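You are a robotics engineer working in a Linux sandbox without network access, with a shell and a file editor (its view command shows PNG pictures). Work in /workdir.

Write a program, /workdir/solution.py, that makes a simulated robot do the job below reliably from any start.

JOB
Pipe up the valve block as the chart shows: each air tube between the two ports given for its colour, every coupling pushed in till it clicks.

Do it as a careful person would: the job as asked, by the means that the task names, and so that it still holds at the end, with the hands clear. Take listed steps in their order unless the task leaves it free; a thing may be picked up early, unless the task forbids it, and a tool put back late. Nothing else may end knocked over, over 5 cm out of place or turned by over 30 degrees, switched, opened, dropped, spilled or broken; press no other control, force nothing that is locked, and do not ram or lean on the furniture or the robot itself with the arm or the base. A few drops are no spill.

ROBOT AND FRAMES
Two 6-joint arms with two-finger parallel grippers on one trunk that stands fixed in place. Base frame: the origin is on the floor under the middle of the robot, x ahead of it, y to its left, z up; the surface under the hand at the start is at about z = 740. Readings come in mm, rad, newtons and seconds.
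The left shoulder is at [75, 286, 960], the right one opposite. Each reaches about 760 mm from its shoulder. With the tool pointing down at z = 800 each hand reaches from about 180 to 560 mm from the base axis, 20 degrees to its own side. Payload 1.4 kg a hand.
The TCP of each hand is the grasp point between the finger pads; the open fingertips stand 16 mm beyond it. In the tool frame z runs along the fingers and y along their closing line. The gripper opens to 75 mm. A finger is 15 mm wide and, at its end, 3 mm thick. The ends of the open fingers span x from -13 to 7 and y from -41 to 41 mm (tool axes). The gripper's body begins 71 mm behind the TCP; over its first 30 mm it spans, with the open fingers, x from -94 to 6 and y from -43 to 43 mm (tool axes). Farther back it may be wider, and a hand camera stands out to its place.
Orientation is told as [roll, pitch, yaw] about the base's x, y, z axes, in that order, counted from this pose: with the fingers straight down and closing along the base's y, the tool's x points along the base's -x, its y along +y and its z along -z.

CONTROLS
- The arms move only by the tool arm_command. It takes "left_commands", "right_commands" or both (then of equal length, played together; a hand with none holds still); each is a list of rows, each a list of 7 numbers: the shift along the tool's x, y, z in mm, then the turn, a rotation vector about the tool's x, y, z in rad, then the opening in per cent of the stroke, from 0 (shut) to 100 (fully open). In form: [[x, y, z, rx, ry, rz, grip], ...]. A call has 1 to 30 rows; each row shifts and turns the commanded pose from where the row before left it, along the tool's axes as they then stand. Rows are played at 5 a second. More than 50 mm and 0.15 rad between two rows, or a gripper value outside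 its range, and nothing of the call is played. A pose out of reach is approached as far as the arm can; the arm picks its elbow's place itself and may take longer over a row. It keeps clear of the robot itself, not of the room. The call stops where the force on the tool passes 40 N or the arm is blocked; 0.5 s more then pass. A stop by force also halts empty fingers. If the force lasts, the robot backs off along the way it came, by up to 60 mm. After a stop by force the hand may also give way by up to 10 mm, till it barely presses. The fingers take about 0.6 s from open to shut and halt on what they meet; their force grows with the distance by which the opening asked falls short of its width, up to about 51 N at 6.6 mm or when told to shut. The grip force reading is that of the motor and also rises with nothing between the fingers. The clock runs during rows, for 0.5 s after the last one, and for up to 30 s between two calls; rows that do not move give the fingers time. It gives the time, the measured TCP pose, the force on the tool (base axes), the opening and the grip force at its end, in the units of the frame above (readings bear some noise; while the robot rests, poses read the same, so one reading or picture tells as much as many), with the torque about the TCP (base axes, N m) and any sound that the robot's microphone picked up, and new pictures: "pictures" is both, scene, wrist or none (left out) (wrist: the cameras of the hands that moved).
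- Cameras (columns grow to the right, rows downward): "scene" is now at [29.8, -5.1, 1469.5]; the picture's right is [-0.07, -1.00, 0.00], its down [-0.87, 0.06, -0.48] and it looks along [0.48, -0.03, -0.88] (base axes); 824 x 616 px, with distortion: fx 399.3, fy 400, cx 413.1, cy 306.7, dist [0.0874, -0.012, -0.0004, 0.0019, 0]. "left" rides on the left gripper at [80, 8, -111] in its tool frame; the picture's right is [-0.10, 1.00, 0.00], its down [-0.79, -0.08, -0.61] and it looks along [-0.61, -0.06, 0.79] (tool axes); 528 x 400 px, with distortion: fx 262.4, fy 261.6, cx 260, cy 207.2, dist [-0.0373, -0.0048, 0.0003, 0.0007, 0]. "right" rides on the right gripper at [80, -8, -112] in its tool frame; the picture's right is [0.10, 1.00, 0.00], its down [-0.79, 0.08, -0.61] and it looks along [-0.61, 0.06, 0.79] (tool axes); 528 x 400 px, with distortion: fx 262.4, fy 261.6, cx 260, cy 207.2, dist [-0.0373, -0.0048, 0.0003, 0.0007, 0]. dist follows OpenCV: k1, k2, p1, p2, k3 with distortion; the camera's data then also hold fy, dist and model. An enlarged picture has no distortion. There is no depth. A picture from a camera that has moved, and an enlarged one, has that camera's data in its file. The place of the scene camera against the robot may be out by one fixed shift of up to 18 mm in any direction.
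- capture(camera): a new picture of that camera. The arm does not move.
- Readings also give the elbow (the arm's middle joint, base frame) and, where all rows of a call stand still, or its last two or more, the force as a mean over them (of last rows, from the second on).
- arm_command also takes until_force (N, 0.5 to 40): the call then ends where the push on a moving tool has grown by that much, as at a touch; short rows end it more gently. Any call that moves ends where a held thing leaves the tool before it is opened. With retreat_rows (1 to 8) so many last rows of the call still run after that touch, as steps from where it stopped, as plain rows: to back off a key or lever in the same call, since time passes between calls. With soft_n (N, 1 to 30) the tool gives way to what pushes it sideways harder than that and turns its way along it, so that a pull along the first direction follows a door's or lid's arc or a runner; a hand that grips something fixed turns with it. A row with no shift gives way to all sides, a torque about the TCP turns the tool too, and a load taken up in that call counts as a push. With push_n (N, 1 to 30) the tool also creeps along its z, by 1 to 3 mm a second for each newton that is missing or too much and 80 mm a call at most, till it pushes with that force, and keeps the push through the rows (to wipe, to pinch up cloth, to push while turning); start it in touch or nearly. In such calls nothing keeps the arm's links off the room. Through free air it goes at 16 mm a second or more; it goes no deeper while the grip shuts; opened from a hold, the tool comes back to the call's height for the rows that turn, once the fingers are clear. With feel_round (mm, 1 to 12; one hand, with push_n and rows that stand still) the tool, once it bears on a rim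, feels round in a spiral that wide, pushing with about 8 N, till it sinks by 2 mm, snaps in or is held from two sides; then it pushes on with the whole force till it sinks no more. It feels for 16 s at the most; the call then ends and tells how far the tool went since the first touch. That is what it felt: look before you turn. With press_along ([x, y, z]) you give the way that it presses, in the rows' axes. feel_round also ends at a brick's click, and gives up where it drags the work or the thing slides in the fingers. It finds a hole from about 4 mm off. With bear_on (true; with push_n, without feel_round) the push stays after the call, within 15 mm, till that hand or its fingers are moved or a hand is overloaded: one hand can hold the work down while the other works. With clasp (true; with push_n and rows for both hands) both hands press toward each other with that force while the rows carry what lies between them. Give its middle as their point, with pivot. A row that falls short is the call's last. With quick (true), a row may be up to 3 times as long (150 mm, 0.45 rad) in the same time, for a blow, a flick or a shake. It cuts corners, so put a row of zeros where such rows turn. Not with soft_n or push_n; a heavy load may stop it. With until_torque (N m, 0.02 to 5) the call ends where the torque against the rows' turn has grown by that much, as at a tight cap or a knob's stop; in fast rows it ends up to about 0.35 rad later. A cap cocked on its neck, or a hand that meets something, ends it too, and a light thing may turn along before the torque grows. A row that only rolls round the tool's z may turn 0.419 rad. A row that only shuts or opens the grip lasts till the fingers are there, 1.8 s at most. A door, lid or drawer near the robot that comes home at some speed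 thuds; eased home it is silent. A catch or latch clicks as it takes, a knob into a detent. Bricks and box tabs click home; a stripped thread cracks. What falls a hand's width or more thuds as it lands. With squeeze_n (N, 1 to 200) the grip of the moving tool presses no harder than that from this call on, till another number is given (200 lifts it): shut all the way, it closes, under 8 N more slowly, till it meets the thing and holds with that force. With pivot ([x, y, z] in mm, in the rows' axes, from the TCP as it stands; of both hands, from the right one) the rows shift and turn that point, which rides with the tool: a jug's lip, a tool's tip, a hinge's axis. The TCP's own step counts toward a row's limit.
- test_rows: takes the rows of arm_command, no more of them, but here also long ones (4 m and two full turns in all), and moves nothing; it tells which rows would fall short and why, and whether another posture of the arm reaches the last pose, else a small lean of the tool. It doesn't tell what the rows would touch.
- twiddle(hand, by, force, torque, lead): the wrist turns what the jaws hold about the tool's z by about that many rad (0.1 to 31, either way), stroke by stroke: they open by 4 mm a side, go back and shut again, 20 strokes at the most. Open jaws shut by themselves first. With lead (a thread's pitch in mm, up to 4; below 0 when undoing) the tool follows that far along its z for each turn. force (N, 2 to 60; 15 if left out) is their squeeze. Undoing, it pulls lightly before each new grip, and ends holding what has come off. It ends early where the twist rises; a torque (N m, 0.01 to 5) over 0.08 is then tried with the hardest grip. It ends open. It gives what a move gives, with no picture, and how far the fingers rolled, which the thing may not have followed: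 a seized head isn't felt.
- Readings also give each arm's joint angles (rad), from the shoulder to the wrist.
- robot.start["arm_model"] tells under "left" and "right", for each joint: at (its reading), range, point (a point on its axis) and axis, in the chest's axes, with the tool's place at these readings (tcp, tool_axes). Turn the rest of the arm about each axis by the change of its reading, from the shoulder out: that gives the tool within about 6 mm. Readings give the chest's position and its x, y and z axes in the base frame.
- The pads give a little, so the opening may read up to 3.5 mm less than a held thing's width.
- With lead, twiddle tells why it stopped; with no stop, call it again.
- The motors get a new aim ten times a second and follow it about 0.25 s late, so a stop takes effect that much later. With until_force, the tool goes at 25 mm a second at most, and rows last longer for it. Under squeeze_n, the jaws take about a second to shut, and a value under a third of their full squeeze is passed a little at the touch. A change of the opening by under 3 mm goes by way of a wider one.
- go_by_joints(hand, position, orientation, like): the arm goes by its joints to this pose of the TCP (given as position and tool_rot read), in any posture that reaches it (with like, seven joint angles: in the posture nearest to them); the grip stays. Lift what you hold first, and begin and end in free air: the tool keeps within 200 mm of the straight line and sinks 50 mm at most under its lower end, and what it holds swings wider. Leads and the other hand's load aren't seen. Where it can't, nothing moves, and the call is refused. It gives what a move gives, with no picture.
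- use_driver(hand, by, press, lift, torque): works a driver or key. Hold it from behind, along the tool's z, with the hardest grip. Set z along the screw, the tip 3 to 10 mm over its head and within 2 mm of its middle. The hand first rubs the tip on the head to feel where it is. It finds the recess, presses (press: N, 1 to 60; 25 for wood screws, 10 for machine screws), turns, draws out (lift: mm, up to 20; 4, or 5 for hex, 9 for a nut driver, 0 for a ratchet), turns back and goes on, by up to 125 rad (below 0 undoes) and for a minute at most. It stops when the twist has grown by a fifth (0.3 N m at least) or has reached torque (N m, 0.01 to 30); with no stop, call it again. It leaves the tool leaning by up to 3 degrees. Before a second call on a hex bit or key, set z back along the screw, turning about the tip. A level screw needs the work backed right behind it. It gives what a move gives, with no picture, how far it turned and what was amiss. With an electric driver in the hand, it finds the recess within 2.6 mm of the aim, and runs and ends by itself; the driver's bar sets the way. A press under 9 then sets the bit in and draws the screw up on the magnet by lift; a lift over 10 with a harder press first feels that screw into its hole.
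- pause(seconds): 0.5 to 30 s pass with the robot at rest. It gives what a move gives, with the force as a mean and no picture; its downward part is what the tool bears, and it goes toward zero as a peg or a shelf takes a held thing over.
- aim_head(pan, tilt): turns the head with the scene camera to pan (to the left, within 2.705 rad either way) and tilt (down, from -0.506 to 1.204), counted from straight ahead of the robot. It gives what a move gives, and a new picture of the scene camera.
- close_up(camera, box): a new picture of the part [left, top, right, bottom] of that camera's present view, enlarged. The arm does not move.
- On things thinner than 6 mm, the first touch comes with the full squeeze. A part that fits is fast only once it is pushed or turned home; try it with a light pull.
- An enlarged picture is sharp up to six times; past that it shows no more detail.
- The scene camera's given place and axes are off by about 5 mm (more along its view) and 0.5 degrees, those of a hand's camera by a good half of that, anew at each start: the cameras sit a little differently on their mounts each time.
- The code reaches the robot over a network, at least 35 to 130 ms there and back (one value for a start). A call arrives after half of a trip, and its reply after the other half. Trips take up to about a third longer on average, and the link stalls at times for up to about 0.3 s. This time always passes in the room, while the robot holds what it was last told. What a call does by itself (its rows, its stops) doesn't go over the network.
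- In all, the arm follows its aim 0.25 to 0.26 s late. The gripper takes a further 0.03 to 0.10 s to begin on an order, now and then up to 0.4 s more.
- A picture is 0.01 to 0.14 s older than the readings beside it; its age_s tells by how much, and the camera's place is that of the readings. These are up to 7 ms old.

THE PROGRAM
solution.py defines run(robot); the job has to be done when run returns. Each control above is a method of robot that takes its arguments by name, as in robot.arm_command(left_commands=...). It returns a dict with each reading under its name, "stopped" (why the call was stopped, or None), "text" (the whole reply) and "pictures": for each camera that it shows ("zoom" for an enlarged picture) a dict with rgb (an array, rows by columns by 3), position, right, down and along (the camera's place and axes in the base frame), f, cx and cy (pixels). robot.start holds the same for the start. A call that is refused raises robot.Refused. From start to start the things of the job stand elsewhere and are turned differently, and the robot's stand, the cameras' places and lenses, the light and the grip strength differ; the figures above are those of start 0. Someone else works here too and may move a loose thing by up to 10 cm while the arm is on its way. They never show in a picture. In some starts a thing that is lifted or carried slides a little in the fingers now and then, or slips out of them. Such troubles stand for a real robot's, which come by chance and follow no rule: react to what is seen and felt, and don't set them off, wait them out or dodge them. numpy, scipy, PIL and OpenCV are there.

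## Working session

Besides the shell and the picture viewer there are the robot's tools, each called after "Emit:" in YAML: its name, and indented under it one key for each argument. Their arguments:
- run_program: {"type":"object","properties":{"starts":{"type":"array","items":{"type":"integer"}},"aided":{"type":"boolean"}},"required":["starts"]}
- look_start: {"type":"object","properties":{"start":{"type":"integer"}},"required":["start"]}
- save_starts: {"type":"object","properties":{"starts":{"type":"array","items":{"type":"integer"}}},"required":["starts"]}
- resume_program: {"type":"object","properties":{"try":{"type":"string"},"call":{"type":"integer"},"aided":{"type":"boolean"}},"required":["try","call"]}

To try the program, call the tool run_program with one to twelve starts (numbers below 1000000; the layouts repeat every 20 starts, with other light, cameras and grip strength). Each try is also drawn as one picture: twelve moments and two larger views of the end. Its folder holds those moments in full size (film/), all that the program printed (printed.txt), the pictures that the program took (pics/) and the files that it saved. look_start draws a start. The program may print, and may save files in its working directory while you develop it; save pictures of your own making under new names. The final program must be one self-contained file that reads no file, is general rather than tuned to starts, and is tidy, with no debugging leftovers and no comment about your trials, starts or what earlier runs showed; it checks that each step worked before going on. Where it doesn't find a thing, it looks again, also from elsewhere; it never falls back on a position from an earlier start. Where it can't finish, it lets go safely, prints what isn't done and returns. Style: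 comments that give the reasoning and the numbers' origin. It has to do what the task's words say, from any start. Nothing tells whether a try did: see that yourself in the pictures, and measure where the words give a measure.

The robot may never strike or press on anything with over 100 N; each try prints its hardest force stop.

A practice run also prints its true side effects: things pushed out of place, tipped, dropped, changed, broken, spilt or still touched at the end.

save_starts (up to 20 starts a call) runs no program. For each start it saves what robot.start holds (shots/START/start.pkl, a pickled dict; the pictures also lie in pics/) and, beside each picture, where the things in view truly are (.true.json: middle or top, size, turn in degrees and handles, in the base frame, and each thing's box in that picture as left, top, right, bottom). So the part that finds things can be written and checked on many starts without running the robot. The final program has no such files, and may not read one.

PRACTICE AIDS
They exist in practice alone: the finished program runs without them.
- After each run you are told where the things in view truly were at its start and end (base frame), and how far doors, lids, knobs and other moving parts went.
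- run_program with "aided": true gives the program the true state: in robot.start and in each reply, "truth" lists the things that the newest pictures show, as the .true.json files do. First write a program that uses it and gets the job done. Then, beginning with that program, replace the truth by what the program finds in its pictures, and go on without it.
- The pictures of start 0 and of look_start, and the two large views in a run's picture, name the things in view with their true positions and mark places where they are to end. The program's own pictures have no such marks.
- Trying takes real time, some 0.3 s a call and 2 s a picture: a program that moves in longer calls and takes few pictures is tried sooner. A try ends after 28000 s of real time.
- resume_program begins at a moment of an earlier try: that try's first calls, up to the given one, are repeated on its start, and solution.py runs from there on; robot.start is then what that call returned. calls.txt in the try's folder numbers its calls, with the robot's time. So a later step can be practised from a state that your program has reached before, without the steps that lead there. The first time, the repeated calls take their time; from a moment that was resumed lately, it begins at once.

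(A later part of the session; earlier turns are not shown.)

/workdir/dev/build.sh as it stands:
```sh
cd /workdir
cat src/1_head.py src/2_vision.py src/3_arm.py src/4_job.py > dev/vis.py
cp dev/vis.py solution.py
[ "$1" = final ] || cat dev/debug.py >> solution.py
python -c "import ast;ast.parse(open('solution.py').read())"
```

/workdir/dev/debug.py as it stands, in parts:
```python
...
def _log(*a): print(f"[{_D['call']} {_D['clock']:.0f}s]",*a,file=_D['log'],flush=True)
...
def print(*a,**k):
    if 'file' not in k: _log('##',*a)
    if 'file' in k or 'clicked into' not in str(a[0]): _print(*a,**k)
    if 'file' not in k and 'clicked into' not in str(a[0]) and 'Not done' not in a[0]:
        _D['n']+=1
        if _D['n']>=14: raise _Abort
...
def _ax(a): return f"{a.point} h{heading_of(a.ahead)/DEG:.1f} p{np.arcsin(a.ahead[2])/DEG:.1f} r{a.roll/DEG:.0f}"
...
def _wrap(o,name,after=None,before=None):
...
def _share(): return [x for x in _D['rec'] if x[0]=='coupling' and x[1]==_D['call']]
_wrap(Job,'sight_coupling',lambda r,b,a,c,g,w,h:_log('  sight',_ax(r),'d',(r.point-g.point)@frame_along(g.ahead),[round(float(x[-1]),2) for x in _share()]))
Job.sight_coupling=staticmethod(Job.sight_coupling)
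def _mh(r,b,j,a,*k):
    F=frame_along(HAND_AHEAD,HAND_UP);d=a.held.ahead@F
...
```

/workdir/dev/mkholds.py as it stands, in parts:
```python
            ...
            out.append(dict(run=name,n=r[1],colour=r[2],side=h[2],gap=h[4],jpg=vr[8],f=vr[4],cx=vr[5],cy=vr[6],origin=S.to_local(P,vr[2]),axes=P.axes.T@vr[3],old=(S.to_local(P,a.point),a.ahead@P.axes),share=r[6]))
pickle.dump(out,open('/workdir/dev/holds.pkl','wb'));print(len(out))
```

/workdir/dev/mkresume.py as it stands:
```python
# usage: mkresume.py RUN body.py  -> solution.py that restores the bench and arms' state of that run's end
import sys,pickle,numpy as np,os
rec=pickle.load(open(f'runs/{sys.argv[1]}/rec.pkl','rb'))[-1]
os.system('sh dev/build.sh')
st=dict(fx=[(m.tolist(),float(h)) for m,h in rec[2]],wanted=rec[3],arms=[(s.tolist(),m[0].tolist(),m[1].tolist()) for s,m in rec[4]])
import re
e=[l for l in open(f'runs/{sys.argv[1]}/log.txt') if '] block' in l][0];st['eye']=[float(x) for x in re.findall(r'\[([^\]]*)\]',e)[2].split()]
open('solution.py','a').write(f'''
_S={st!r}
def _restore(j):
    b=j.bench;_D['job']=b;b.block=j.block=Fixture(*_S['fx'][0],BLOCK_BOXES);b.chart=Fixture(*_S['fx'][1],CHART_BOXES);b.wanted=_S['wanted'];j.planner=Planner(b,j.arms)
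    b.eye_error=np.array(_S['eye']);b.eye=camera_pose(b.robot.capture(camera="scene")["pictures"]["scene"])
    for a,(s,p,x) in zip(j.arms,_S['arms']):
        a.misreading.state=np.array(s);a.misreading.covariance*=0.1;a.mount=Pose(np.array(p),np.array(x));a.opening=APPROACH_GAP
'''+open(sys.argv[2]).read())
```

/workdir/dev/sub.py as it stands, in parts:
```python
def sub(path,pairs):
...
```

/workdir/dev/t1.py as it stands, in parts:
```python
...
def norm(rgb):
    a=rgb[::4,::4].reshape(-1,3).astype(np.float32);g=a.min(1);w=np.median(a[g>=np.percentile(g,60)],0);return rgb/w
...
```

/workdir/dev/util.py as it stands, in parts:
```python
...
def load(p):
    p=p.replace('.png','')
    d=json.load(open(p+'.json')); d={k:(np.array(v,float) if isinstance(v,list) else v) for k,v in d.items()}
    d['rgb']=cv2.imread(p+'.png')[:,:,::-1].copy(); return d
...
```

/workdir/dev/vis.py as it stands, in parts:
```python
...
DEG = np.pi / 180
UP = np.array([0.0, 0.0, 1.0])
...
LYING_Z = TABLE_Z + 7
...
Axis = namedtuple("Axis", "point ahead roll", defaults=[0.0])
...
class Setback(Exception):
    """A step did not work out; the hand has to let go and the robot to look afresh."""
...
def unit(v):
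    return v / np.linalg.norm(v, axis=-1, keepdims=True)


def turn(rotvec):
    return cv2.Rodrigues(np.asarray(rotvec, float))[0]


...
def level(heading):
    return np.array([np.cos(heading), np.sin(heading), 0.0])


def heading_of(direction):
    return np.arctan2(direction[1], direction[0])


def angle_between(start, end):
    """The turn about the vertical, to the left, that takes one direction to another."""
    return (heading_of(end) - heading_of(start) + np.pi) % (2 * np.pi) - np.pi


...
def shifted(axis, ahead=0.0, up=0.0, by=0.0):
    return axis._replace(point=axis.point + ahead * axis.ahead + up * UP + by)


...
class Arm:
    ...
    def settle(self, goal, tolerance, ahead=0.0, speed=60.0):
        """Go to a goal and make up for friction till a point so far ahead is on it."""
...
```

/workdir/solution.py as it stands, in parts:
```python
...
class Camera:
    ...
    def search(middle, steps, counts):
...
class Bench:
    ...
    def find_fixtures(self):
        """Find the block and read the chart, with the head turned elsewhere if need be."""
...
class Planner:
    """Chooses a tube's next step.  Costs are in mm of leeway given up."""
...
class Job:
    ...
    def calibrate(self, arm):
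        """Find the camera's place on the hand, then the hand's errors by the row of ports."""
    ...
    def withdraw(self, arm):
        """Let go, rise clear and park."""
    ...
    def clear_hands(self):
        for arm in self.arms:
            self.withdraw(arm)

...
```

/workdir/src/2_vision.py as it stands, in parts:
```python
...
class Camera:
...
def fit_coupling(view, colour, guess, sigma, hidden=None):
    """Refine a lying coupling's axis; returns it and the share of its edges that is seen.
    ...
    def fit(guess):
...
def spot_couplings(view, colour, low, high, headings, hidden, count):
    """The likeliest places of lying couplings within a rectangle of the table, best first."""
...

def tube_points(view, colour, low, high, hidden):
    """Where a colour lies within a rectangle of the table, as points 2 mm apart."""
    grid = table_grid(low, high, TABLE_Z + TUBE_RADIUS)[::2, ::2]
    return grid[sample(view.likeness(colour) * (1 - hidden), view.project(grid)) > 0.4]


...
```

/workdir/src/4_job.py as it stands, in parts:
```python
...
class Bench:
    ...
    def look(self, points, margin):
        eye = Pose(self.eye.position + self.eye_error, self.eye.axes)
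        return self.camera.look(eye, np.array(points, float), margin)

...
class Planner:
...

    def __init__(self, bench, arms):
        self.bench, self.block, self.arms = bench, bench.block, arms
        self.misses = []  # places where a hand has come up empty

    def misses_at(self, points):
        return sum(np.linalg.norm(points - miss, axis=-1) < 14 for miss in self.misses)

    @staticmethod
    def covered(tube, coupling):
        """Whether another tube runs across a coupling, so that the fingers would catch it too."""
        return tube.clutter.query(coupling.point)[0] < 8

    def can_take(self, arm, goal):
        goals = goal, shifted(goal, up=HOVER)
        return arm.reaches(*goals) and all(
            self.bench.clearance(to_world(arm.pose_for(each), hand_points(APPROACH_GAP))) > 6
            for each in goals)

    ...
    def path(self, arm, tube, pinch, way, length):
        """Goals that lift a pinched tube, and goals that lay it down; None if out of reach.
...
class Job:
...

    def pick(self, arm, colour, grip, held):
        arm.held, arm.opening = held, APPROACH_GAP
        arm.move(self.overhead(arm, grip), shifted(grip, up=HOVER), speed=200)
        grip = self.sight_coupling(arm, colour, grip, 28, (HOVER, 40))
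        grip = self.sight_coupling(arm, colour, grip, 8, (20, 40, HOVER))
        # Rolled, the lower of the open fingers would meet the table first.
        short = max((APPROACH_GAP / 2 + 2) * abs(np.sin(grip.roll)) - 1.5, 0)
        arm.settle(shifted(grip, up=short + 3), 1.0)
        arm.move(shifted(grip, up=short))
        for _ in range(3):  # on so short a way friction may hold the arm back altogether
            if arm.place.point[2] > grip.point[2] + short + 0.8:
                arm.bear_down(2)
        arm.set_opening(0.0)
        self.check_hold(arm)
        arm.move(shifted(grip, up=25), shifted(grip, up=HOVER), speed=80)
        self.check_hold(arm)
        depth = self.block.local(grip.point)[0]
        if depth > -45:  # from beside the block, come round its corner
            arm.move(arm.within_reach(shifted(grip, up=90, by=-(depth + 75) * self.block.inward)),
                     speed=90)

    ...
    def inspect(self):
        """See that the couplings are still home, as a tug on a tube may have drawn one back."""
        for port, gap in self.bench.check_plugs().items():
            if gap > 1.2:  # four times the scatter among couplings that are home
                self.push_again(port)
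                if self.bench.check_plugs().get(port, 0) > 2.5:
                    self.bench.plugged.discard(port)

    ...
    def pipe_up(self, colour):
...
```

Emit:
run_program:
  starts: [2014,3115,4216,5317,6418,7519,8601,9702,10808,11910,13003,14113]

```text
start 2014: the program ran to its end; ended at 836 s after 693 calls; force stops 0; side effects: none; picture: runs/043_start2014/film.png
truly, at the start (base frame, mm): blue air tube middle [384.0, 370.0, 743.0]; blue coupling middle [367.0, 278.0, 747.0], turned -175.0 degrees; blue coupling middle [417.0, 282.0, 747.0], turned -175.0 degrees; black air tube middle [595.0, 442.0, 743.0]; black coupling middle [556.0, 356.0, 747.0], turned 171.0 degrees; yellow air tube middle [370.0, -225.0, 743.0]; yellow coupling middle [357.0, -132.0, 747.0], turned -8.0 degrees; yellow coupling middle [407.0, -139.0, 747.0], turned -8.0 degrees; green air tube middle [463.0, 426.0, 743.0]; green coupling middle [453.0, 333.0, 747.0], turned -170.0 degrees; green coupling middle [502.0, 341.0, 747.0], turned -170.0 degrees; red air tube middle [436.0, -325.0, 743.0]; red coupling middle [404.0, -237.0, 747.0], turned 5.0 degrees; red coupling middle [454.0, -233.0, 747.0], turned 5.0 degrees; orange air tube middle [552.0, -343.0, 743.0]; orange coupling middle [509.0, -259.0, 747.0], turned 11.0 degrees
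truly, at the end (base frame, mm): blue air tube middle [385.0, 192.0, 765.0]; blue coupling middle [473.0, 149.0, 782.0], turned -90.0 degrees; blue coupling middle [473.0, 236.0, 782.0], turned -91.0 degrees; black air tube middle [394.0, 191.0, 764.0]; black coupling middle [473.0, 111.0, 782.0], turned -91.0 degrees; black coupling middle [473.0, 274.0, 782.0], turned -90.0 degrees; yellow air tube middle [391.0, -4.0, 765.0]; yellow coupling middle [473.0, 73.0, 782.0], turned -90.0 degrees; yellow coupling middle [472.0, -82.0, 782.0], turned -89.0 degrees; green air tube middle [392.0, 111.0, 763.0]; green coupling middle [473.0, 35.0, 782.0], turned -91.0 degrees; green coupling middle [473.0, 190.0, 782.0], turned -90.0 degrees; red air tube middle [393.0, -84.0, 765.0]; red coupling middle [473.0, -3.0, 782.0], turned -89.0 degrees; red coupling middle [472.0, -166.0, 782.0], turned -90.0 degrees; orange air tube middle [385.0, -85.0, 765.0]
green: clicked into port 4
green: clicked into port C
yellow: clicked into port 3
yellow: clicked into port D
blue: clicked into port 1
blue: clicked into port B
orange: clicked into port 6
orange: clicked into port E
black: clicked into port 2
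black: clicked into port A
red: clicked into port 5
red: clicked into port F

start 3115: the program ran to its end; ended at 755 s after 622 calls; force stops 0; side effects: none; picture: runs/043_start3115/film.png
truly, at the start (base frame, mm): blue air tube middle [409.0, 404.0, 744.0]; blue coupling middle [439.0, 314.0, 747.0], turned -146.0 degrees; blue coupling middle [480.0, 342.0, 747.0], turned -148.0 degrees; black air tube middle [551.0, 442.0, 743.0]; black coupling middle [525.0, 351.0, 747.0], turned -180.0 degrees; black coupling middle [575.0, 351.0, 747.0], turned 180.0 degrees; yellow air tube middle [368.0, -220.0, 745.0]; yellow coupling middle [403.0, -133.0, 747.0], turned -38.0 degrees; yellow coupling middle [443.0, -164.0, 747.0], turned -40.0 degrees; green air tube middle [370.0, 424.0, 744.0]; green coupling middle [324.0, 342.0, 747.0], turned 167.0 degrees; green coupling middle [373.0, 330.0, 747.0], turned 167.0 degrees; red air tube middle [348.0, -259.0, 743.0]; red coupling middle [293.0, -183.0, 747.0], turned 20.0 degrees; red coupling middle [339.0, -165.0, 747.0], turned 19.0 degrees; orange air tube middle [522.0, -363.0, 743.0]
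truly, at the end (base frame, mm): blue air tube middle [385.0, 192.0, 765.0]; blue coupling middle [473.0, 149.0, 782.0], turned -91.0 degrees; blue coupling middle [473.0, 236.0, 782.0], turned -90.0 degrees; black air tube middle [394.0, 192.0, 764.0]; black coupling middle [473.0, 111.0, 782.0], turned -90.0 degrees; black coupling middle [473.0, 274.0, 782.0], turned -91.0 degrees; yellow air tube middle [392.0, -4.0, 765.0]; yellow coupling middle [473.0, 73.0, 782.0], turned -90.0 degrees; yellow coupling middle [473.0, -82.0, 782.0], turned -90.0 degrees; green air tube middle [393.0, 112.0, 761.0]; green coupling middle [473.0, 35.0, 782.0], turned -91.0 degrees; green coupling middle [473.0, 190.0, 782.0], turned -90.0 degrees; red air tube middle [446.0, -79.0, 769.0]; red coupling middle [473.0, -166.0, 782.0], turned -90.0 degrees; red coupling middle [473.0, -3.0, 782.0], turned -95.0 degrees; orange air tube middle [385.0, -84.0, 766.0]
green: clicked into port 4
green: clicked into port C
yellow: clicked into port 3
yellow: clicked into port D
blue: clicked into port 1
blue: clicked into port B
orange: clicked into port 6
orange: clicked into port E
black: clicked into port 2
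black: clicked into port A
red: clicked into port F
red: clicked into port 5

start 4216: the program ran to its end; ended at 803 s after 688 calls; force stops 0; side effects: none; picture: runs/043_start4216/film.png
truly, at the start (base frame, mm): blue air tube middle [382.0, 248.0, 743.0]; blue coupling middle [351.0, 159.0, 747.0], turned 176.0 degrees; blue coupling middle [400.0, 156.0, 747.0], turned 176.0 degrees; black air tube middle [472.0, 315.0, 743.0]; black coupling middle [494.0, 224.0, 747.0], turned -151.0 degrees; black coupling middle [537.0, 248.0, 747.0], turned -151.0 degrees; yellow air tube middle [422.0, -291.0, 746.0]; yellow coupling middle [368.0, -218.0, 747.0], turned 27.0 degrees; yellow coupling middle [412.0, -195.0, 747.0], turned 27.0 degrees; green air tube middle [305.0, 366.0, 743.0]; green coupling middle [288.0, 274.0, 747.0], turned -175.0 degrees; green coupling middle [338.0, 278.0, 747.0], turned -175.0 degrees; red air tube middle [395.0, -406.0, 743.0]; red coupling middle [364.0, -317.0, 747.0], turned 4.0 degrees; red coupling middle [414.0, -313.0, 747.0], turned 4.0 degrees; orange coupling middle [626.0, -323.0, 747.0], turned 18.0 degrees
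truly, at the end (base frame, mm): blue air tube middle [384.0, 91.0, 768.0]; blue coupling middle [473.0, 49.0, 782.0], turned -90.0 degrees; blue coupling middle [473.0, 136.0, 782.0], turned -90.0 degrees; black air tube middle [393.0, 91.0, 768.0]; black coupling middle [473.0, 11.0, 782.0], turned -90.0 degrees; black coupling middle [473.0, 174.0, 782.0], turned -90.0 degrees; yellow air tube middle [391.0, -100.0, 767.0]; yellow coupling middle [473.0, -27.0, 782.0], turned -90.0 degrees; yellow coupling middle [473.0, -182.0, 782.0], turned -90.0 degrees; green air tube middle [392.0, 14.0, 767.0]; green coupling middle [473.0, -65.0, 782.0], turned -90.0 degrees; green coupling middle [473.0, 90.0, 782.0], turned -90.0 degrees; red air tube middle [392.0, -184.0, 767.0]; red coupling middle [473.0, -103.0, 782.0], turned -89.0 degrees; red coupling middle [473.0, -266.0, 782.0], turned -90.0 degrees; orange air tube middle [384.0, -184.0, 767.0]
green: clicked into port 4
green: clicked into port C
yellow: clicked into port 3
yellow: clicked into port D
blue: clicked into port 1
blue: the coupling sits badly in the fingers
blue: clicked into port B
orange: clicked into port 6
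orange: clicked into port E
black: clicked into port 2
black: clicked into port A
red: clicked into port 5
red: clicked into port F

start 5317: the program ran to its end; ended at 820 s after 674 calls; force stops 0; side effects: none; picture: runs/043_start5317/film.png
truly, at the start (base frame, mm): blue air tube middle [485.0, 377.0, 745.0]; blue coupling middle [478.0, 285.0, 747.0], turned -171.0 degrees; blue coupling middle [526.0, 290.0, 747.0], turned -166.0 degrees; black air tube middle [647.0, 403.0, 743.0]; black coupling middle [596.0, 324.0, 747.0], turned 163.0 degrees; black coupling middle [644.0, 309.0, 747.0], turned 163.0 degrees; yellow air tube middle [451.0, -285.0, 743.0]; yellow coupling middle [426.0, -190.0, 747.0], turned -21.0 degrees; yellow coupling middle [472.0, -208.0, 747.0], turned -21.0 degrees; green air tube middle [426.0, 369.0, 743.0]; green coupling middle [378.0, 289.0, 747.0], turned 165.0 degrees; green coupling middle [422.0, 277.0, 747.0], turned 163.0 degrees; red air tube middle [421.0, -396.0, 743.0]; red coupling middle [382.0, -311.0, 747.0], turned 10.0 degrees; red coupling middle [431.0, -302.0, 747.0], turned 10.0 degrees; orange air tube middle [583.0, -426.0, 743.0]
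truly, at the end (base frame, mm): blue air tube middle [435.0, 139.0, 773.0]; blue coupling middle [523.0, 99.0, 782.0], turned -90.0 degrees; blue coupling middle [523.0, 186.0, 782.0], turned -90.0 degrees; black air tube middle [443.0, 141.0, 766.0]; black coupling middle [523.0, 61.0, 782.0], turned -90.0 degrees; black coupling middle [523.0, 224.0, 782.0], turned -90.0 degrees; yellow air tube middle [445.0, -64.0, 765.0]; yellow coupling middle [523.0, 23.0, 782.0], turned -90.0 degrees; yellow coupling middle [523.0, -132.0, 782.0], turned -90.0 degrees; green air tube middle [442.0, 62.0, 764.0]; green coupling middle [523.0, -15.0, 782.0], turned -90.0 degrees; green coupling middle [523.0, 140.0, 782.0], turned -90.0 degrees; red air tube middle [443.0, -134.0, 764.0]; red coupling middle [523.0, -53.0, 782.0], turned -90.0 degrees; red coupling middle [523.0, -216.0, 782.0], turned -90.0 degrees; orange air tube middle [435.0, -134.0, 766.0]
green: clicked into port 4
green: clicked into port C
yellow: clicked into port 3
yellow: clicked into port D
blue: clicked into port 1
blue: clicked into port B
orange: clicked into port 6
orange: clicked into port E
black: clicked into port 2
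black: clicked into port A
red: clicked into port 5
red: clicked into port F

start 6418: the program ran to its end; ended at 858 s after 702 calls; force stops 0; side effects: none; picture: runs/043_start6418/film.png
truly, at the start (base frame, mm): blue air tube middle [500.0, 235.0, 743.0]; blue coupling middle [425.0, 180.0, 747.0], turned 142.0 degrees; blue coupling middle [465.0, 149.0, 747.0], turned 142.0 degrees; black air tube middle [550.0, 365.0, 743.0]; black coupling middle [550.0, 271.0, 747.0], turned -164.0 degrees; black coupling middle [598.0, 285.0, 747.0], turned -164.0 degrees; yellow air tube middle [469.0, -450.0, 744.0]; yellow coupling middle [479.0, -361.0, 748.0], turned -26.0 degrees; yellow coupling middle [523.0, -369.0, 747.0], turned -18.0 degrees; green air tube middle [336.0, 335.0, 743.0]; green coupling middle [352.0, 242.0, 747.0], turned -154.0 degrees; green coupling middle [397.0, 264.0, 747.0], turned -154.0 degrees; red air tube middle [409.0, -399.0, 746.0]; red coupling middle [349.0, -325.0, 747.0], turned 26.0 degrees; red coupling middle [395.0, -307.0, 747.0], turned 27.0 degrees; orange air tube middle [592.0, -460.0, 743.0]
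truly, at the end (base frame, mm): blue air tube middle [436.0, 93.0, 764.0]; blue coupling middle [523.0, 49.0, 782.0], turned -90.0 degrees; blue coupling middle [523.0, 136.0, 782.0], turned -91.0 degrees; black air tube middle [442.0, 92.0, 769.0]; black coupling middle [523.0, 11.0, 782.0], turned -90.0 degrees; black coupling middle [523.0, 174.0, 782.0], turned -90.0 degrees; yellow air tube middle [441.0, -101.0, 769.0]; yellow coupling middle [523.0, -27.0, 782.0], turned -90.0 degrees; yellow coupling middle [523.0, -182.0, 782.0], turned -90.0 degrees; green air tube middle [442.0, 11.0, 767.0]; green coupling middle [523.0, -65.0, 782.0], turned -91.0 degrees; green coupling middle [523.0, 90.0, 782.0], turned -90.0 degrees; red air tube middle [442.0, -184.0, 768.0]; red coupling middle [523.0, -103.0, 782.0], turned -90.0 degrees; red coupling middle [523.0, -266.0, 782.0], turned -89.0 degrees; orange air tube middle [434.0, -184.0, 768.0]
green: clicked into port 4
green: clicked into port C
yellow: clicked into port 3
yellow: clicked into port D
blue: clicked into port 1
blue: clicked into port B
orange: clicked into port 6
orange: clicked into port E
black: clicked into port 2
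black: clicked into port A
red: clicked into port 5
red: clicked into port F

start 7519: the program ran to its end; ended at 1361 s after 1071 calls; force stops 0; side effects: none; picture: runs/043_start7519/film.png
truly, at the start (base frame, mm): blue air tube middle [437.0, 277.0, 743.0]; blue coupling middle [421.0, 180.0, 747.0], turned -160.0 degrees; blue coupling middle [467.0, 197.0, 747.0], turned -160.0 degrees; black air tube middle [546.0, 379.0, 743.0]; black coupling middle [515.0, 291.0, 747.0], turned 176.0 degrees; black coupling middle [564.0, 287.0, 747.0], turned 176.0 degrees; yellow air tube middle [456.0, -406.0, 743.0]; yellow coupling middle [419.0, -320.0, 747.0], turned 8.0 degrees; yellow coupling middle [468.0, -313.0, 747.0], turned 8.0 degrees; green air tube middle [392.0, 422.0, 743.0]; green coupling middle [364.0, 333.0, 747.0], turned 179.0 degrees; green coupling middle [414.0, 331.0, 747.0], turned 179.0 degrees; red air tube middle [276.0, -359.0, 743.0]; red coupling middle [310.0, -271.0, 747.0], turned -36.0 degrees; red coupling middle [350.0, -301.0, 747.0], turned -36.0 degrees; orange air tube middle [727.0, -333.0, 743.0]
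truly, at the end (base frame, mm): blue air tube middle [388.0, 159.0, 768.0]; blue coupling middle [473.0, 99.0, 782.0], turned -90.0 degrees; blue coupling middle [473.0, 186.0, 782.0], turned -90.0 degrees; black air tube middle [394.0, 141.0, 765.0]; black coupling middle [473.0, 61.0, 782.0], turned -90.0 degrees; black coupling middle [473.0, 224.0, 782.0], turned -90.0 degrees; yellow air tube middle [392.0, -53.0, 765.0]; yellow coupling middle [473.0, 23.0, 782.0], turned -89.0 degrees; yellow coupling middle [473.0, -132.0, 782.0], turned -90.0 degrees; green air tube middle [392.0, 62.0, 765.0]; green coupling middle [473.0, -15.0, 782.0], turned -90.0 degrees; green coupling middle [473.0, 140.0, 782.0], turned -90.0 degrees; red air tube middle [365.0, -120.0, 764.0]; red coupling middle [473.0, -53.0, 782.0], turned -92.0 degrees; red coupling middle [400.0, -215.0, 752.0], turned -139.0 degrees; orange air tube middle [396.0, -134.0, 787.0]
green: clicked into port 4
green: clicked into port C
yellow: clicked into port 3
yellow: clicked into port D
blue: clicked into port 1
blue: clicked into port B
orange: clicked into port 6
orange: clicked into port E
black: clicked into port 2
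black: clicked into port A
red: clicked into port 5
red: the coupling is not where it was seen
red: the coupling is not where it was seen
red: the coupling is not where it was seen
red: the coupling is not where it was seen
red: the coupling is not where it was seen
red: the coupling is not where it was seen
red: the coupling is not where it was seen
red: the right arm stopped: stopped in row 1 (right hand): the held thing left the tool; the commanded pose is now the measured one
red: the right arm stopped: stopped in row 1 (right hand): the held thing left the tool; the commanded pose is now the measured one
red: the coupling is not where it was seen
red: the coupling is not where it was seen
red: the coupling is not where it was seen
red: the coupling is not where it was seen
red: the coupling is not where it was seen
Not done: the red tube is not home in port F.

start 8601: the program ran to its end; ended at 822 s after 688 calls; force stops 0; side effects: none; picture: runs/043_start8601/film.png
truly, at the start (base frame, mm): blue air tube middle [449.0, 384.0, 743.0]; blue coupling middle [438.0, 290.0, 747.0], turned -172.0 degrees; blue coupling middle [487.0, 298.0, 747.0], turned -172.0 degrees; black air tube middle [625.0, 369.0, 743.0]; black coupling middle [625.0, 275.0, 747.0], turned -164.0 degrees; black coupling middle [673.0, 289.0, 747.0], turned -164.0 degrees; yellow air tube middle [461.0, -430.0, 743.0]; yellow coupling middle [431.0, -340.0, 747.0], turned 3.0 degrees; yellow coupling middle [481.0, -338.0, 747.0], turned 3.0 degrees; green air tube middle [382.0, 263.0, 743.0]; green coupling middle [374.0, 169.0, 747.0], turned -169.0 degrees; green coupling middle [423.0, 179.0, 747.0], turned -169.0 degrees; red air tube middle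 [324.0, -298.0, 743.0]; red coupling middle [323.0, -204.0, 747.0], turned -14.0 degrees; red coupling middle [372.0, -217.0, 747.0], turned -14.0 degrees; orange air tube middle [605.0, -384.0, 743.0]
truly, at the end (base frame, mm): blue air tube middle [385.0, 142.0, 766.0]; blue coupling middle [473.0, 99.0, 782.0], turned -90.0 degrees; blue coupling middle [473.0, 186.0, 782.0], turned -90.0 degrees; black air tube middle [393.0, 142.0, 766.0]; black coupling middle [473.0, 61.0, 782.0], turned -91.0 degrees; black coupling middle [473.0, 224.0, 782.0], turned -90.0 degrees; yellow air tube middle [391.0, -53.0, 767.0]; yellow coupling middle [473.0, 23.0, 782.0], turned -89.0 degrees; yellow coupling middle [473.0, -132.0, 782.0], turned -90.0 degrees; green air tube middle [392.0, 62.0, 765.0]; green coupling middle [473.0, -15.0, 782.0], turned -91.0 degrees; green coupling middle [473.0, 140.0, 782.0], turned -90.0 degrees; red air tube middle [393.0, -134.0, 767.0]; red coupling middle [473.0, -53.0, 782.0], turned -90.0 degrees; red coupling middle [473.0, -216.0, 782.0], turned -89.0 degrees; orange air tube middle [384.0, -134.0, 767.0]
green: clicked into port 4
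green: clicked into port C
yellow: clicked into port 3
yellow: clicked into port D
blue: clicked into port 1
blue: clicked into port B
orange: clicked into port 6
orange: clicked into port E
black: clicked into port 2
black: clicked into port A
red: clicked into port 5
red: clicked into port F

start 9702: the program ran to its end; ended at 807 s after 664 calls; force stops 0; side effects: none; picture: runs/043_start9702/film.png
truly, at the start (base frame, mm): blue air tube middle [510.0, 413.0, 743.0]; blue coupling middle [490.0, 321.0, 747.0], turned -177.0 degrees; blue coupling middle [540.0, 323.0, 747.0], turned -177.0 degrees; black air tube middle [682.0, 340.0, 743.0]; black coupling middle [610.0, 279.0, 747.0], turned 146.0 degrees; black coupling middle [652.0, 252.0, 747.0], turned 146.0 degrees; yellow air tube middle [518.0, -313.0, 743.0]; yellow coupling middle [467.0, -233.0, 747.0], turned 17.0 degrees; yellow coupling middle [515.0, -219.0, 747.0], turned 17.0 degrees; green air tube middle [447.0, 311.0, 743.0]; green coupling middle [404.0, 227.0, 747.0], turned 168.0 degrees; green coupling middle [453.0, 217.0, 747.0], turned 168.0 degrees; red air tube middle [364.0, -332.0, 743.0]; red coupling middle [345.0, -241.0, 747.0], turned -3.0 degrees; red coupling middle [395.0, -243.0, 747.0], turned -3.0 degrees; orange air tube middle [600.0, -405.0, 743.0]
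truly, at the end (base frame, mm): blue air tube middle [435.0, 142.0, 766.0]; blue coupling middle [523.0, 99.0, 782.0], turned -90.0 degrees; blue coupling middle [523.0, 186.0, 782.0], turned -91.0 degrees; black air tube middle [444.0, 142.0, 766.0]; black coupling middle [523.0, 61.0, 782.0], turned -90.0 degrees; black coupling middle [523.0, 224.0, 782.0], turned -91.0 degrees; yellow air tube middle [441.0, -54.0, 764.0]; yellow coupling middle [523.0, 23.0, 782.0], turned -89.0 degrees; yellow coupling middle [523.0, -132.0, 782.0], turned -90.0 degrees; green air tube middle [443.0, 63.0, 763.0]; green coupling middle [523.0, -15.0, 782.0], turned -90.0 degrees; green coupling middle [523.0, 140.0, 782.0], turned -90.0 degrees; red air tube middle [443.0, -134.0, 765.0]; red coupling middle [523.0, -53.0, 782.0], turned -90.0 degrees; red coupling middle [523.0, -216.0, 782.0], turned -90.0 degrees; orange air tube middle [435.0, -135.0, 765.0]
green: clicked into port C
green: clicked into port 4
yellow: clicked into port 3
yellow: clicked into port D
blue: clicked into port 1
blue: clicked into port B
orange: clicked into port 6
orange: clicked into port E
black: clicked into port 2
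black: clicked into port A
red: clicked into port 5
red: clicked into port F

start 10808: the program ran to its end; ended at 789 s after 672 calls; force stops 0; side effects: none; picture: runs/043_start10808/film.png
truly, at the start (base frame, mm): blue air tube middle [334.0, 233.0, 743.0]; blue coupling middle [311.0, 141.0, 747.0], turned -179.0 degrees; blue coupling middle [361.0, 143.0, 747.0], turned -179.0 degrees; black air tube middle [430.0, 218.0, 743.0]; black coupling middle [415.0, 125.0, 747.0], turned -174.0 degrees; black coupling middle [464.0, 131.0, 747.0], turned -174.0 degrees; yellow air tube middle [421.0, -326.0, 743.0]; yellow coupling middle [381.0, -241.0, 747.0], turned 9.0 degrees; yellow coupling middle [431.0, -233.0, 747.0], turned 9.0 degrees; green air tube middle [331.0, 309.0, 744.0]; green coupling middle [297.0, 221.0, 747.0], turned 175.0 degrees; green coupling middle [347.0, 217.0, 747.0], turned 175.0 degrees; red air tube middle [278.0, -447.0, 743.0]; red coupling middle [282.0, -353.0, 747.0], turned -17.0 degrees; red coupling middle [330.0, -368.0, 747.0], turned -17.0 degrees
truly, at the end (base frame, mm): blue air tube middle [384.0, 91.0, 772.0]; blue coupling middle [473.0, 49.0, 782.0], turned -90.0 degrees; blue coupling middle [473.0, 136.0, 782.0], turned -90.0 degrees; black air tube middle [392.0, 92.0, 771.0]; black coupling middle [473.0, 11.0, 782.0], turned -90.0 degrees; black coupling middle [473.0, 174.0, 782.0], turned -90.0 degrees; yellow air tube middle [392.0, -104.0, 764.0]; yellow coupling middle [473.0, -27.0, 782.0], turned -90.0 degrees; yellow coupling middle [473.0, -182.0, 782.0], turned -90.0 degrees; green air tube middle [393.0, 13.0, 769.0]; green coupling middle [473.0,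 -65.0, 782.0], turned -90.0 degrees; green coupling middle [473.0, 90.0, 782.0], turned -89.0 degrees; red air tube middle [393.0, -184.0, 765.0]; red coupling middle [473.0, -103.0, 782.0], turned -90.0 degrees; red coupling middle [473.0, -266.0, 782.0], turned -89.0 degrees; orange air tube middle [385.0, -184.0, 765.0]
green: clicked into port 4
green: clicked into port C
yellow: clicked into port 3
yellow: clicked into port D
blue: clicked into port 1
blue: clicked into port B
orange: clicked into port 6
orange: clicked into port E
black: clicked into port 2
black: clicked into port A
red: clicked into port 5
red: clicked into port F

start 11910: the program ran to its end; ended at 811 s after 684 calls; force stops 0; side effects: none; picture: runs/043_start11910/film.png
truly, at the start (base frame, mm): blue air tube middle [479.0, 356.0, 744.0]; blue coupling middle [426.0, 282.0, 747.0], turned 156.0 degrees; blue coupling middle [471.0, 261.0, 747.0], turned 156.0 degrees; black air tube middle [591.0, 481.0, 743.0]; black coupling middle [527.0, 412.0, 747.0], turned 153.0 degrees; black coupling middle [572.0, 390.0, 747.0], turned 153.0 degrees; yellow air tube middle [481.0, -337.0, 743.0]; yellow coupling middle [428.0, -259.0, 747.0], turned 19.0 degrees; yellow coupling middle [476.0, -243.0, 747.0], turned 19.0 degrees; green air tube middle [414.0, 502.0, 743.0]; green coupling middle [403.0, 408.0, 747.0], turned -171.0 degrees; green coupling middle [452.0, 416.0, 747.0], turned -171.0 degrees; red air tube middle [327.0, -325.0, 743.0]; red coupling middle [337.0, -232.0, 747.0], turned -21.0 degrees; red coupling middle [383.0, -250.0, 747.0], turned -21.0 degrees; orange air tube middle [582.0, -338.0, 743.0]
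truly, at the end (base frame, mm): blue air tube middle [385.0, 188.0, 769.0]; blue coupling middle [473.0, 149.0, 782.0], turned -90.0 degrees; blue coupling middle [473.0, 236.0, 782.0], turned -90.0 degrees; black air tube middle [393.0, 191.0, 767.0]; black coupling middle [473.0, 111.0, 782.0], turned -90.0 degrees; black coupling middle [473.0, 274.0, 782.0], turned -90.0 degrees; yellow air tube middle [391.0, -7.0, 769.0]; yellow coupling middle [473.0, 73.0, 782.0], turned -90.0 degrees; yellow coupling middle [473.0, -82.0, 782.0], turned -90.0 degrees; green air tube middle [392.0, 112.0, 766.0]; green coupling middle [473.0, 35.0, 782.0], turned -90.0 degrees; green coupling middle [473.0, 190.0, 782.0], turned -90.0 degrees; red air tube middle [392.0, -85.0, 767.0]; red coupling middle [473.0, -3.0, 782.0], turned -90.0 degrees; red coupling middle [473.0, -166.0, 782.0], turned -90.0 degrees; orange air tube middle [384.0, -84.0, 767.0]
green: clicked into port 4
green: clicked into port C
yellow: clicked into port 3
yellow: clicked into port D
blue: clicked into port 1
blue: clicked into port B
orange: clicked into port 6
orange: clicked into port E
black: clicked into port 2
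black: clicked into port A
red: clicked into port 5
red: clicked into port F

start 13003: the program ran to its end; ended at 842 s after 675 calls; force stops 0; side effects: none; picture: runs/043_start13003/film.png
truly, at the start (base frame, mm): blue air tube middle [402.0, 244.0, 743.0]; blue coupling middle [328.0, 186.0, 747.0], turned 143.0 degrees; blue coupling middle [368.0, 156.0, 747.0], turned 143.0 degrees; black air tube middle [569.0, 298.0, 743.0]; black coupling middle [518.0, 219.0, 747.0], turned 163.0 degrees; yellow air tube middle [404.0, -338.0, 743.0]; yellow coupling middle [375.0, -247.0, 747.0], turned -32.0 degrees; yellow coupling middle [418.0, -273.0, 747.0], turned -32.0 degrees; green air tube middle [370.0, 339.0, 743.0]; green coupling middle [295.0, 283.0, 747.0], turned 142.0 degrees; green coupling middle [335.0, 253.0, 747.0], turned 142.0 degrees; red air tube middle [379.0, -463.0, 743.0]; red coupling middle [345.0, -375.0, 747.0], turned 6.0 degrees; red coupling middle [394.0, -370.0, 747.0], turned 7.0 degrees; orange air tube middle [653.0, -343.0, 743.0]; orange coupling middle [635.0, -250.0, 747.0], turned -5.0 degrees
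truly, at the end (base frame, mm): blue air tube middle [385.0, 92.0, 768.0]; blue coupling middle [473.0, 49.0, 782.0], turned -90.0 degrees; blue coupling middle [473.0, 136.0, 782.0], turned -90.0 degrees; black air tube middle [393.0, 91.0, 767.0]; black coupling middle [473.0, 11.0, 782.0], turned -90.0 degrees; black coupling middle [473.0, 174.0, 782.0], turned -90.0 degrees; yellow air tube middle [396.0, -119.0, 768.0]; yellow coupling middle [473.0, -27.0, 782.0], turned -90.0 degrees; yellow coupling middle [473.0, -182.0, 782.0], turned -90.0 degrees; green air tube middle [392.0, 9.0, 767.0]; green coupling middle [473.0, -65.0, 782.0], turned -90.0 degrees; green coupling middle [473.0, 90.0, 782.0], turned -90.0 degrees; red air tube middle [392.0, -184.0, 767.0]; red coupling middle [473.0, -103.0, 782.0], turned -90.0 degrees; red coupling middle [473.0, -266.0, 782.0], turned -90.0 degrees; orange air tube middle [384.0, -182.0, 769.0]
green: clicked into port 4
green: clicked into port C
yellow: clicked into port D
yellow: clicked into port 3
blue: clicked into port 1
blue: clicked into port B
orange: clicked into port 6
orange: clicked into port E
black: clicked into port 2
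black: clicked into port A
red: clicked into port 5
red: clicked into port F

start 14113: the program ran to its end; ended at 811 s after 655 calls; force stops 0; side effects: none; picture: runs/043_start14113/film.png
truly, at the start (base frame, mm): blue air tube middle [481.0, 314.0, 743.0]; blue coupling middle [427.0, 237.0, 747.0], turned 160.0 degrees; blue coupling middle [474.0, 220.0, 747.0], turned 160.0 degrees; black air tube middle [623.0, 342.0, 743.0]; black coupling middle [601.0, 251.0, 747.0], turned -178.0 degrees; black coupling middle [651.0, 253.0, 747.0], turned -178.0 degrees; yellow air tube middle [439.0, -478.0, 743.0]; yellow coupling middle [439.0, -383.0, 747.0], turned -15.0 degrees; yellow coupling middle [487.0, -397.0, 747.0], turned -15.0 degrees; green air tube middle [365.0, 374.0, 743.0]; green coupling middle [312.0, 296.0, 747.0], turned 161.0 degrees; green coupling middle [359.0, 280.0, 747.0], turned 161.0 degrees; red air tube middle [329.0, -354.0, 743.0]; red coupling middle [356.0, -264.0, 747.0], turned -32.0 degrees; red coupling middle [398.0, -290.0, 747.0], turned -32.0 degrees; orange air tube middle [459.0, -304.0, 743.0]
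truly, at the end (base frame, mm): blue air tube middle [385.0, 92.0, 767.0]; blue coupling middle [473.0, 49.0, 782.0], turned -90.0 degrees; blue coupling middle [473.0, 136.0, 782.0], turned -90.0 degrees; black air tube middle [393.0, 91.0, 766.0]; black coupling middle [473.0, 11.0, 782.0], turned -90.0 degrees; black coupling middle [473.0, 174.0, 782.0], turned -90.0 degrees; yellow air tube middle [392.0, -104.0, 773.0]; yellow coupling middle [473.0, -27.0, 782.0], turned -90.0 degrees; yellow coupling middle [473.0, -182.0, 782.0], turned -90.0 degrees; green air tube middle [392.0, 11.0, 766.0]; green coupling middle [473.0, -65.0, 782.0], turned -90.0 degrees; green coupling middle [473.0, 90.0, 782.0], turned -90.0 degrees; red air tube middle [399.0, -188.0, 772.0]; red coupling middle [473.0, -266.0, 782.0], turned -90.0 degrees; red coupling middle [473.0, -103.0, 782.0], turned -90.0 degrees; orange air tube middle [386.0, -175.0, 767.0]
green: clicked into port 4
green: clicked into port C
yellow: clicked into port 3
yellow: clicked into port D
blue: clicked into port 1
blue: clicked into port B
orange: clicked into port 6
orange: clicked into port E
black: clicked into port 2
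black: clicked into port A
red: clicked into port F
red: clicked into port 5
```

```bash
cd /workdir/runs/043_start7519; ls pics | wc -l; ls pics/*.png | tail -3; cat $(ls pics/*zoom.json | tail -1) | tr -d ' \n' | cut -c1-300; echo; python - <<'E'
import json,glob
out=[]
for p in sorted(glob.glob('pics/*zoom.json'),key=lambda p:int(p.split('/')[1].split('_')[0]))[-150:]:
    j=json.load(open(p));out.append(p.split('/')[1].split('_')[0]+('H' if j['position'][2]>1300 else ''))
print(*out)
E
```

```text
500
pics/981_zoom.png
pics/983_zoom.png
pics/994_zoom.png
{"position":[314.0,-132.1,920.7],"right":[0.9324,0.3614,-0.011],"down":[0.2974,-0.7494,0.5916],"along":[0.2056,-0.5548,-0.8061],"f":592.2,"cx":263.2,"cy":328.9,"age_s":0.033}

455H 458 460 468 470 474 475 477 478 493H 494H 497 501 520 523 530 531 534 535 549H 550H 553 562 584H 585H 588 591 597 599 602 603 605 606 621H 622H 625 628 633 635 639 640 643 644 658H 659H 661 671 691H 692H 695 697 702 704 707 708 711 712 726H 727H 730 732 735H 736H 739 741 744H 745H 749 751 754H 755H 757 768 787H 788H 791 793 796H 797H 800 802 805H 811 817H 818H 819H 822 824 828H 829H 831 840 857H 858H 861 863 866H 867H 870 879 896H 897H 899 908 920H 921H 923 933 950H 951H 953 962 980H 981H 983 994 1006H 1007H 1008H 1010 1021 1039H 1040H 1042 1051 1070H 1071H 1074 1076 1079H 1080H 1083 1085 1088H 1089H 1092 1095 1105H 1106H 1109 1111 1114H 1115H 1118 1120 1123H 1124H 1128 1130 1133H
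```

```bash
cd /workdir; cat > dev/pm.py <<'E'
import sys,cv2,numpy as np
d=sys.argv[1];ims=[]
for n in sys.argv[2:]:
    im=cv2.resize(cv2.imread(f'/workdir/runs/{d}/pics/{int(n):03d}_zoom.png'),(400,300),interpolation=cv2.INTER_AREA);cv2.putText(im,n,(5,20),0,.6,(0,255,255),2);ims.append(im)
while len(ims)%4: ims.append(0*ims[0])
cv2.imwrite('/tmp/a.png',np.vstack([np.hstack(ims[i:i+4]) for i in range(0,len(ims),4)]))
E
python dev/pm.py 043_start7519 692 727 730 732 755 788 791 793 858 863 1124 1130
```

```text
(no output)
```

View /tmp/a.png

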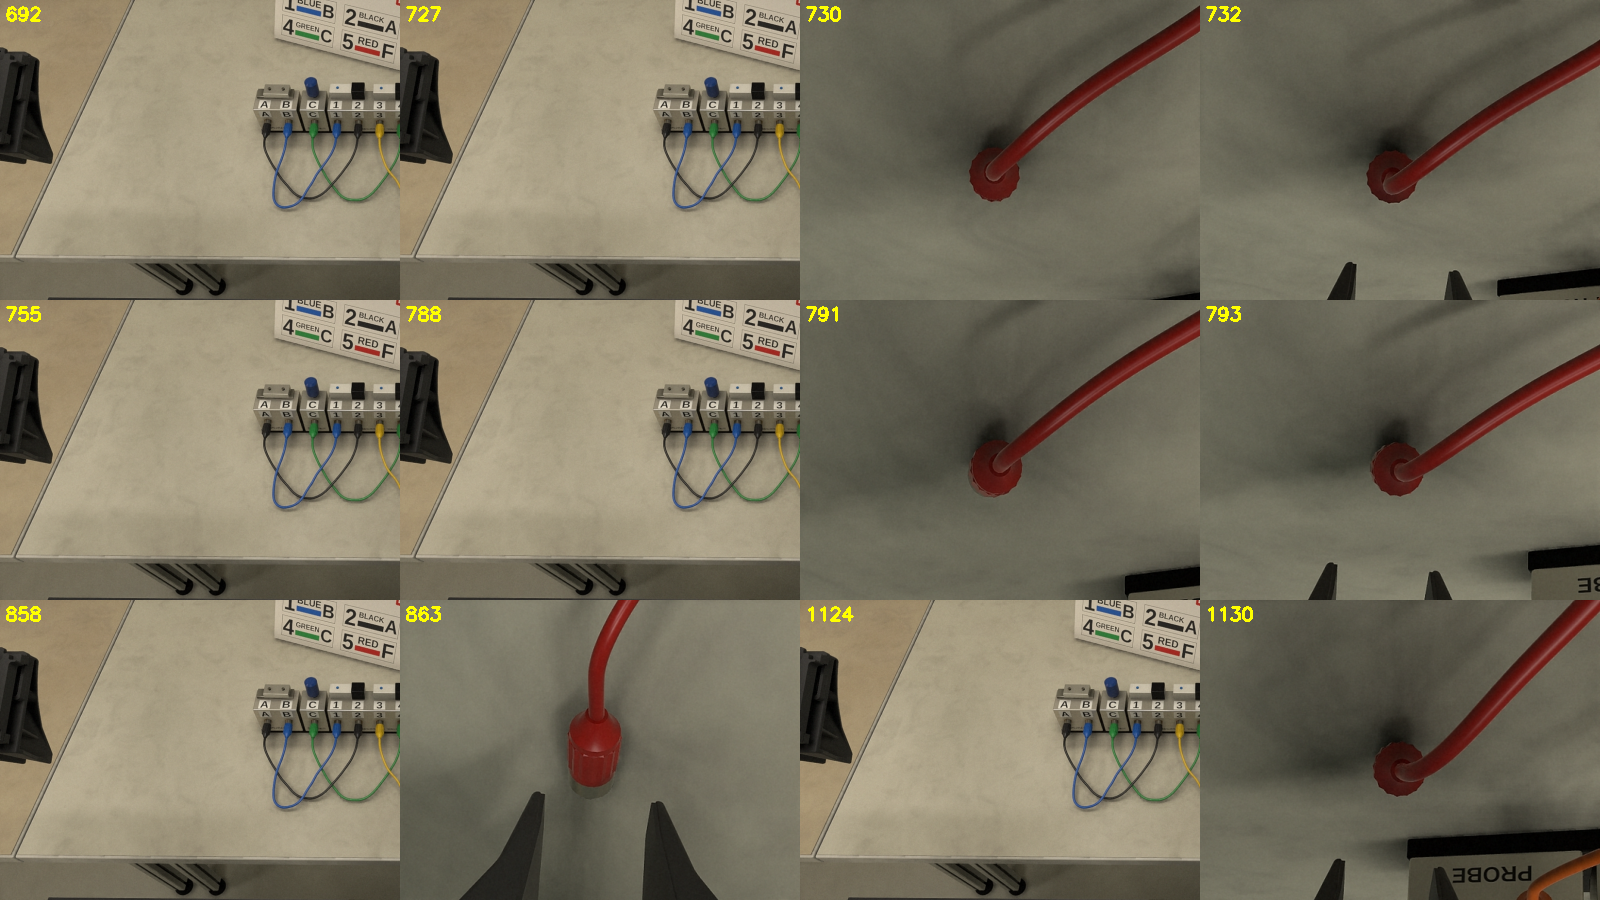

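```bash
cd /workdir; cp -r src /tmp/src_043; python - <<'E'
import re,glob,numpy as np
a=[[],[]];P=[]
for f in sorted(glob.glob('runs/039*/log.txt')+glob.glob('runs/040*/log.txt')+glob.glob('runs/032*/log.txt')):
    k=0
    for l in open(f):
        if '] plan' in l: k=0;kind=l.split("'")[1][0] if "'" in l else ''
        if '  sight' in l:
            s=max(eval(l[l.rindex('['):]));p=float(re.search(r' p(\S+)',l).group(1));a[k].append(s)
            if s<0.68 or abs(p)>7: P.append(f"{f[5:].split('/')[0].replace('_start','/')}@{l[1:].split()[0]}{kind}{k}:{s},{p:.0f}")
            k=1
for x in a: print(len(x),np.percentile(x,[1,5,25,50]).round(2))
print(*P)
E
cat > /tmp/body.py <<'E'
def _work(j):
    j.clear_hands();j.bench.find_fixtures();j.block,j.planner=j.bench.block,Planner(j.bench,j.arms)
    for a in j.arms: j.calibrate(a);j.withdraw(a)
    raise _Abort
Job.work=_work
E
sh dev/build.sh; cat /tmp/body.py >> solution.py
```

```text
331 [0.67 0.78 0.84 0.87]
327 [0.62 0.79 0.86 0.9 ]
032/11@517P1:0.76,-10 032/13@529P1:0.66,1 032/13@552P1:0.62,-3 032/4@371P0:0.87,-7 032/6@511P1:0.63,-3 032/8@300P0:0.84,-15 032/8@303P1:0.92,-14 032/8@782P0:0.62,-4 039/19@658P1:0.58,-4 040/1253@374P0:0.87,-11 040/1253@378P1:0.88,-10 040/1253@410T0:0.6,-2 040/1253@413T1:0.67,-4 040/222@522T0:0.62,0 040/222@525T1:0.62,-2 040/222@538P0:0.87,-8 040/222@546P0:0.89,-8 040/222@554P0:0.89,-8 040/222@778T0:0.66,-7 040/222@780T1:0.63,-12 040/222@876P1:0.54,-2 040/222@897T1:0.93,-16 040/222@1005P0:0.89,-8 040/222@1008P1:0.84,-9 040/464@395P0:0.88,-10 040/464@399P1:0.84,-9 040/848@309P0:0.76,-19 040/848@312P1:0.83,-21
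```

Emit:
resume_program:
  try: "043_start7519"
  call: 1

```text
start 7519: the program ran to its end; ended at 38 s after 35 calls; force stops 0; side effects: none; picture: runs/044_start7519/film.png
truly, at the start (base frame, mm): blue air tube middle [437.0, 277.0, 743.0]; blue coupling middle [421.0, 180.0, 747.0], turned -160.0 degrees; blue coupling middle [467.0, 197.0, 747.0], turned -160.0 degrees; black air tube middle [546.0, 379.0, 743.0]; black coupling middle [515.0, 291.0, 747.0], turned 176.0 degrees; black coupling middle [564.0, 287.0, 747.0], turned 176.0 degrees; yellow air tube middle [456.0, -406.0, 743.0]; yellow coupling middle [419.0, -320.0, 747.0], turned 8.0 degrees; yellow coupling middle [468.0, -313.0, 747.0], turned 8.0 degrees; green air tube middle [392.0, 422.0, 743.0]; green coupling middle [364.0, 333.0, 747.0], turned 179.0 degrees; green coupling middle [414.0, 331.0, 747.0], turned 179.0 degrees; red air tube middle [276.0, -359.0, 743.0]; red coupling middle [310.0, -271.0, 747.0], turned -36.0 degrees; red coupling middle [350.0, -301.0, 747.0], turned -36.0 degrees; orange air tube middle [727.0, -333.0, 743.0]
truly, at the end (base frame, mm): blue air tube middle [437.0, 277.0, 743.0]; blue coupling middle [421.0, 180.0, 747.0], turned -160.0 degrees; blue coupling middle [467.0, 197.0, 747.0], turned -160.0 degrees; black air tube middle [546.0, 379.0, 743.0]; black coupling middle [515.0, 291.0, 747.0], turned 176.0 degrees; black coupling middle [564.0, 287.0, 747.0], turned 176.0 degrees; yellow air tube middle [456.0, -406.0, 743.0]; yellow coupling middle [419.0, -320.0, 747.0], turned 8.0 degrees; yellow coupling middle [468.0, -313.0, 747.0], turned 8.0 degrees; green air tube middle [392.0, 422.0, 743.0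]; green coupling middle [364.0, 333.0, 747.0], turned 179.0 degrees; green coupling middle [414.0, 331.0, 747.0], turned 179.0 degrees; red air tube middle [276.0, -359.0, 743.0]; red coupling middle [310.0, -271.0, 747.0], turned -36.0 degrees; red coupling middle [350.0, -301.0, 747.0], turned -36.0 degrees; orange air tube middle [727.0, -333.0, 743.0]
plugged 0 cpu 2
```

```bash
cd /workdir; cat > /tmp/e.py <<'E'
import sys; sys.path.insert(0,'/workdir/dev')
from sub import sub
sub('/workdir/src/2_vision.py',[
('''def tube_points(''','''def find_coupling(view, colour, guess, window, hidden):
    """Find a coupling within a window (mm) of a guess; returns what fit_coupling does."""
    def along_sight(point, height):
        sight = point - view.origin
        return point + sight * (height - point[2]) / sight[2]

    middle = along_sight(guess.point, LYING_Z)[:2]
    headings = heading_of(guess.ahead) + np.arange(-24, 25, 6) * DEG
    starts = [guess]
    for _, spot in spot_couplings(view, colour, middle - window, middle + window, headings,
                                  hidden, 2):
        ahead = turn(angle_between(guess.ahead, spot.ahead) * UP) @ guess.ahead
        starts.append(Axis(along_sight(spot.point, guess.point[2]), ahead, guess.roll))
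    fits = [fit_coupling(view, colour, start, (8, 3, 5, 6 * DEG, 10 * DEG), hidden)
            for start in starts]
    return max(fits, key=lambda fit: fit[1] - np.linalg.norm(fit[0].point - guess.point) / 200)


def tube_points(''')])
sub('/workdir/src/4_job.py',[
(('''    @staticmethod
    def sight_coupling(''','''    def pick('''),
'''    def sight_coupling(self, arm, colour, guess, window, heights):
        """Find a coupling with the hand's camera, within a window (mm) of a guess.

        A curl of the tube may hide it from one height.  The tube may also prop it up on its
        pin; then it shows only its rear end, till the hand tips forward likewise.
        """
        guesses, fits = [guess], []
        propped = Axis(np.append(guess.point[:2], LYING_Z + 9),
                       unit(level(heading_of(guess.ahead)) - np.tan(25 * DEG) * UP), guess.roll)
        if self.planner.can_take(arm, propped):
            guesses.append(propped)
        for up, each in product(heights, guesses):
            arm.settle(shifted(each, up=up), window / 4)
            view, fingers = arm.look(each.point, window + 16)
            fits.append(find_coupling(view, colour, each, window, fingers))
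            if fits[-1][1] > 0.7:  # in clear view, over 0.8 of its edges are found
                break
        coupling, share = max(fits, key=lambda fit: fit[1])
        if share < 0.5:
            raise Setback("the coupling is not where it was seen")
        return coupling

''')])
sub('/workdir/dev/debug.py',[("lambda r,b,a,c,g,w,h:_log('  sight'","lambda r,b,j,a,c,g,w,h:_log('  sight'"),
("Job.sight_coupling=staticmethod(Job.sight_coupling)\n","_wrap(globals(),'find_coupling',lambda r,b,v,c,g,w,h:r[1]<=0.7 and _log('  poor',round(r[1],2),_ax(r[0])))\n")])
E
python /tmp/e.py; cat > /tmp/body.py <<'E'
def _work(j):
    _restore(j);j.bench.plugged=set(range(11))
    j.pipe_up('red')
    j.inspect()
Job.work=_work
E
python dev/mkresume.py 044_start7519 /tmp/body.py; python - <<'E'
import glob
L=[l.split() for l in open('/workdir/runs/043_start7519/calls.txt')]
cu=[int(l[0]) for l in L if l[-1]=='close_up']
ps=sorted(int(p.split('/')[-1].split('_')[0]) for p in glob.glob('/workdir/runs/043_start7519/pics/*zoom.png'))
print(len(cu),len(ps),{p:c for p,c in zip(ps,cu) if p in(726,787,866,896,1123)})
E
```

```text
245 245 {726: 673, 787: 732, 866: 810, 896: 839, 1123: 1062}
```

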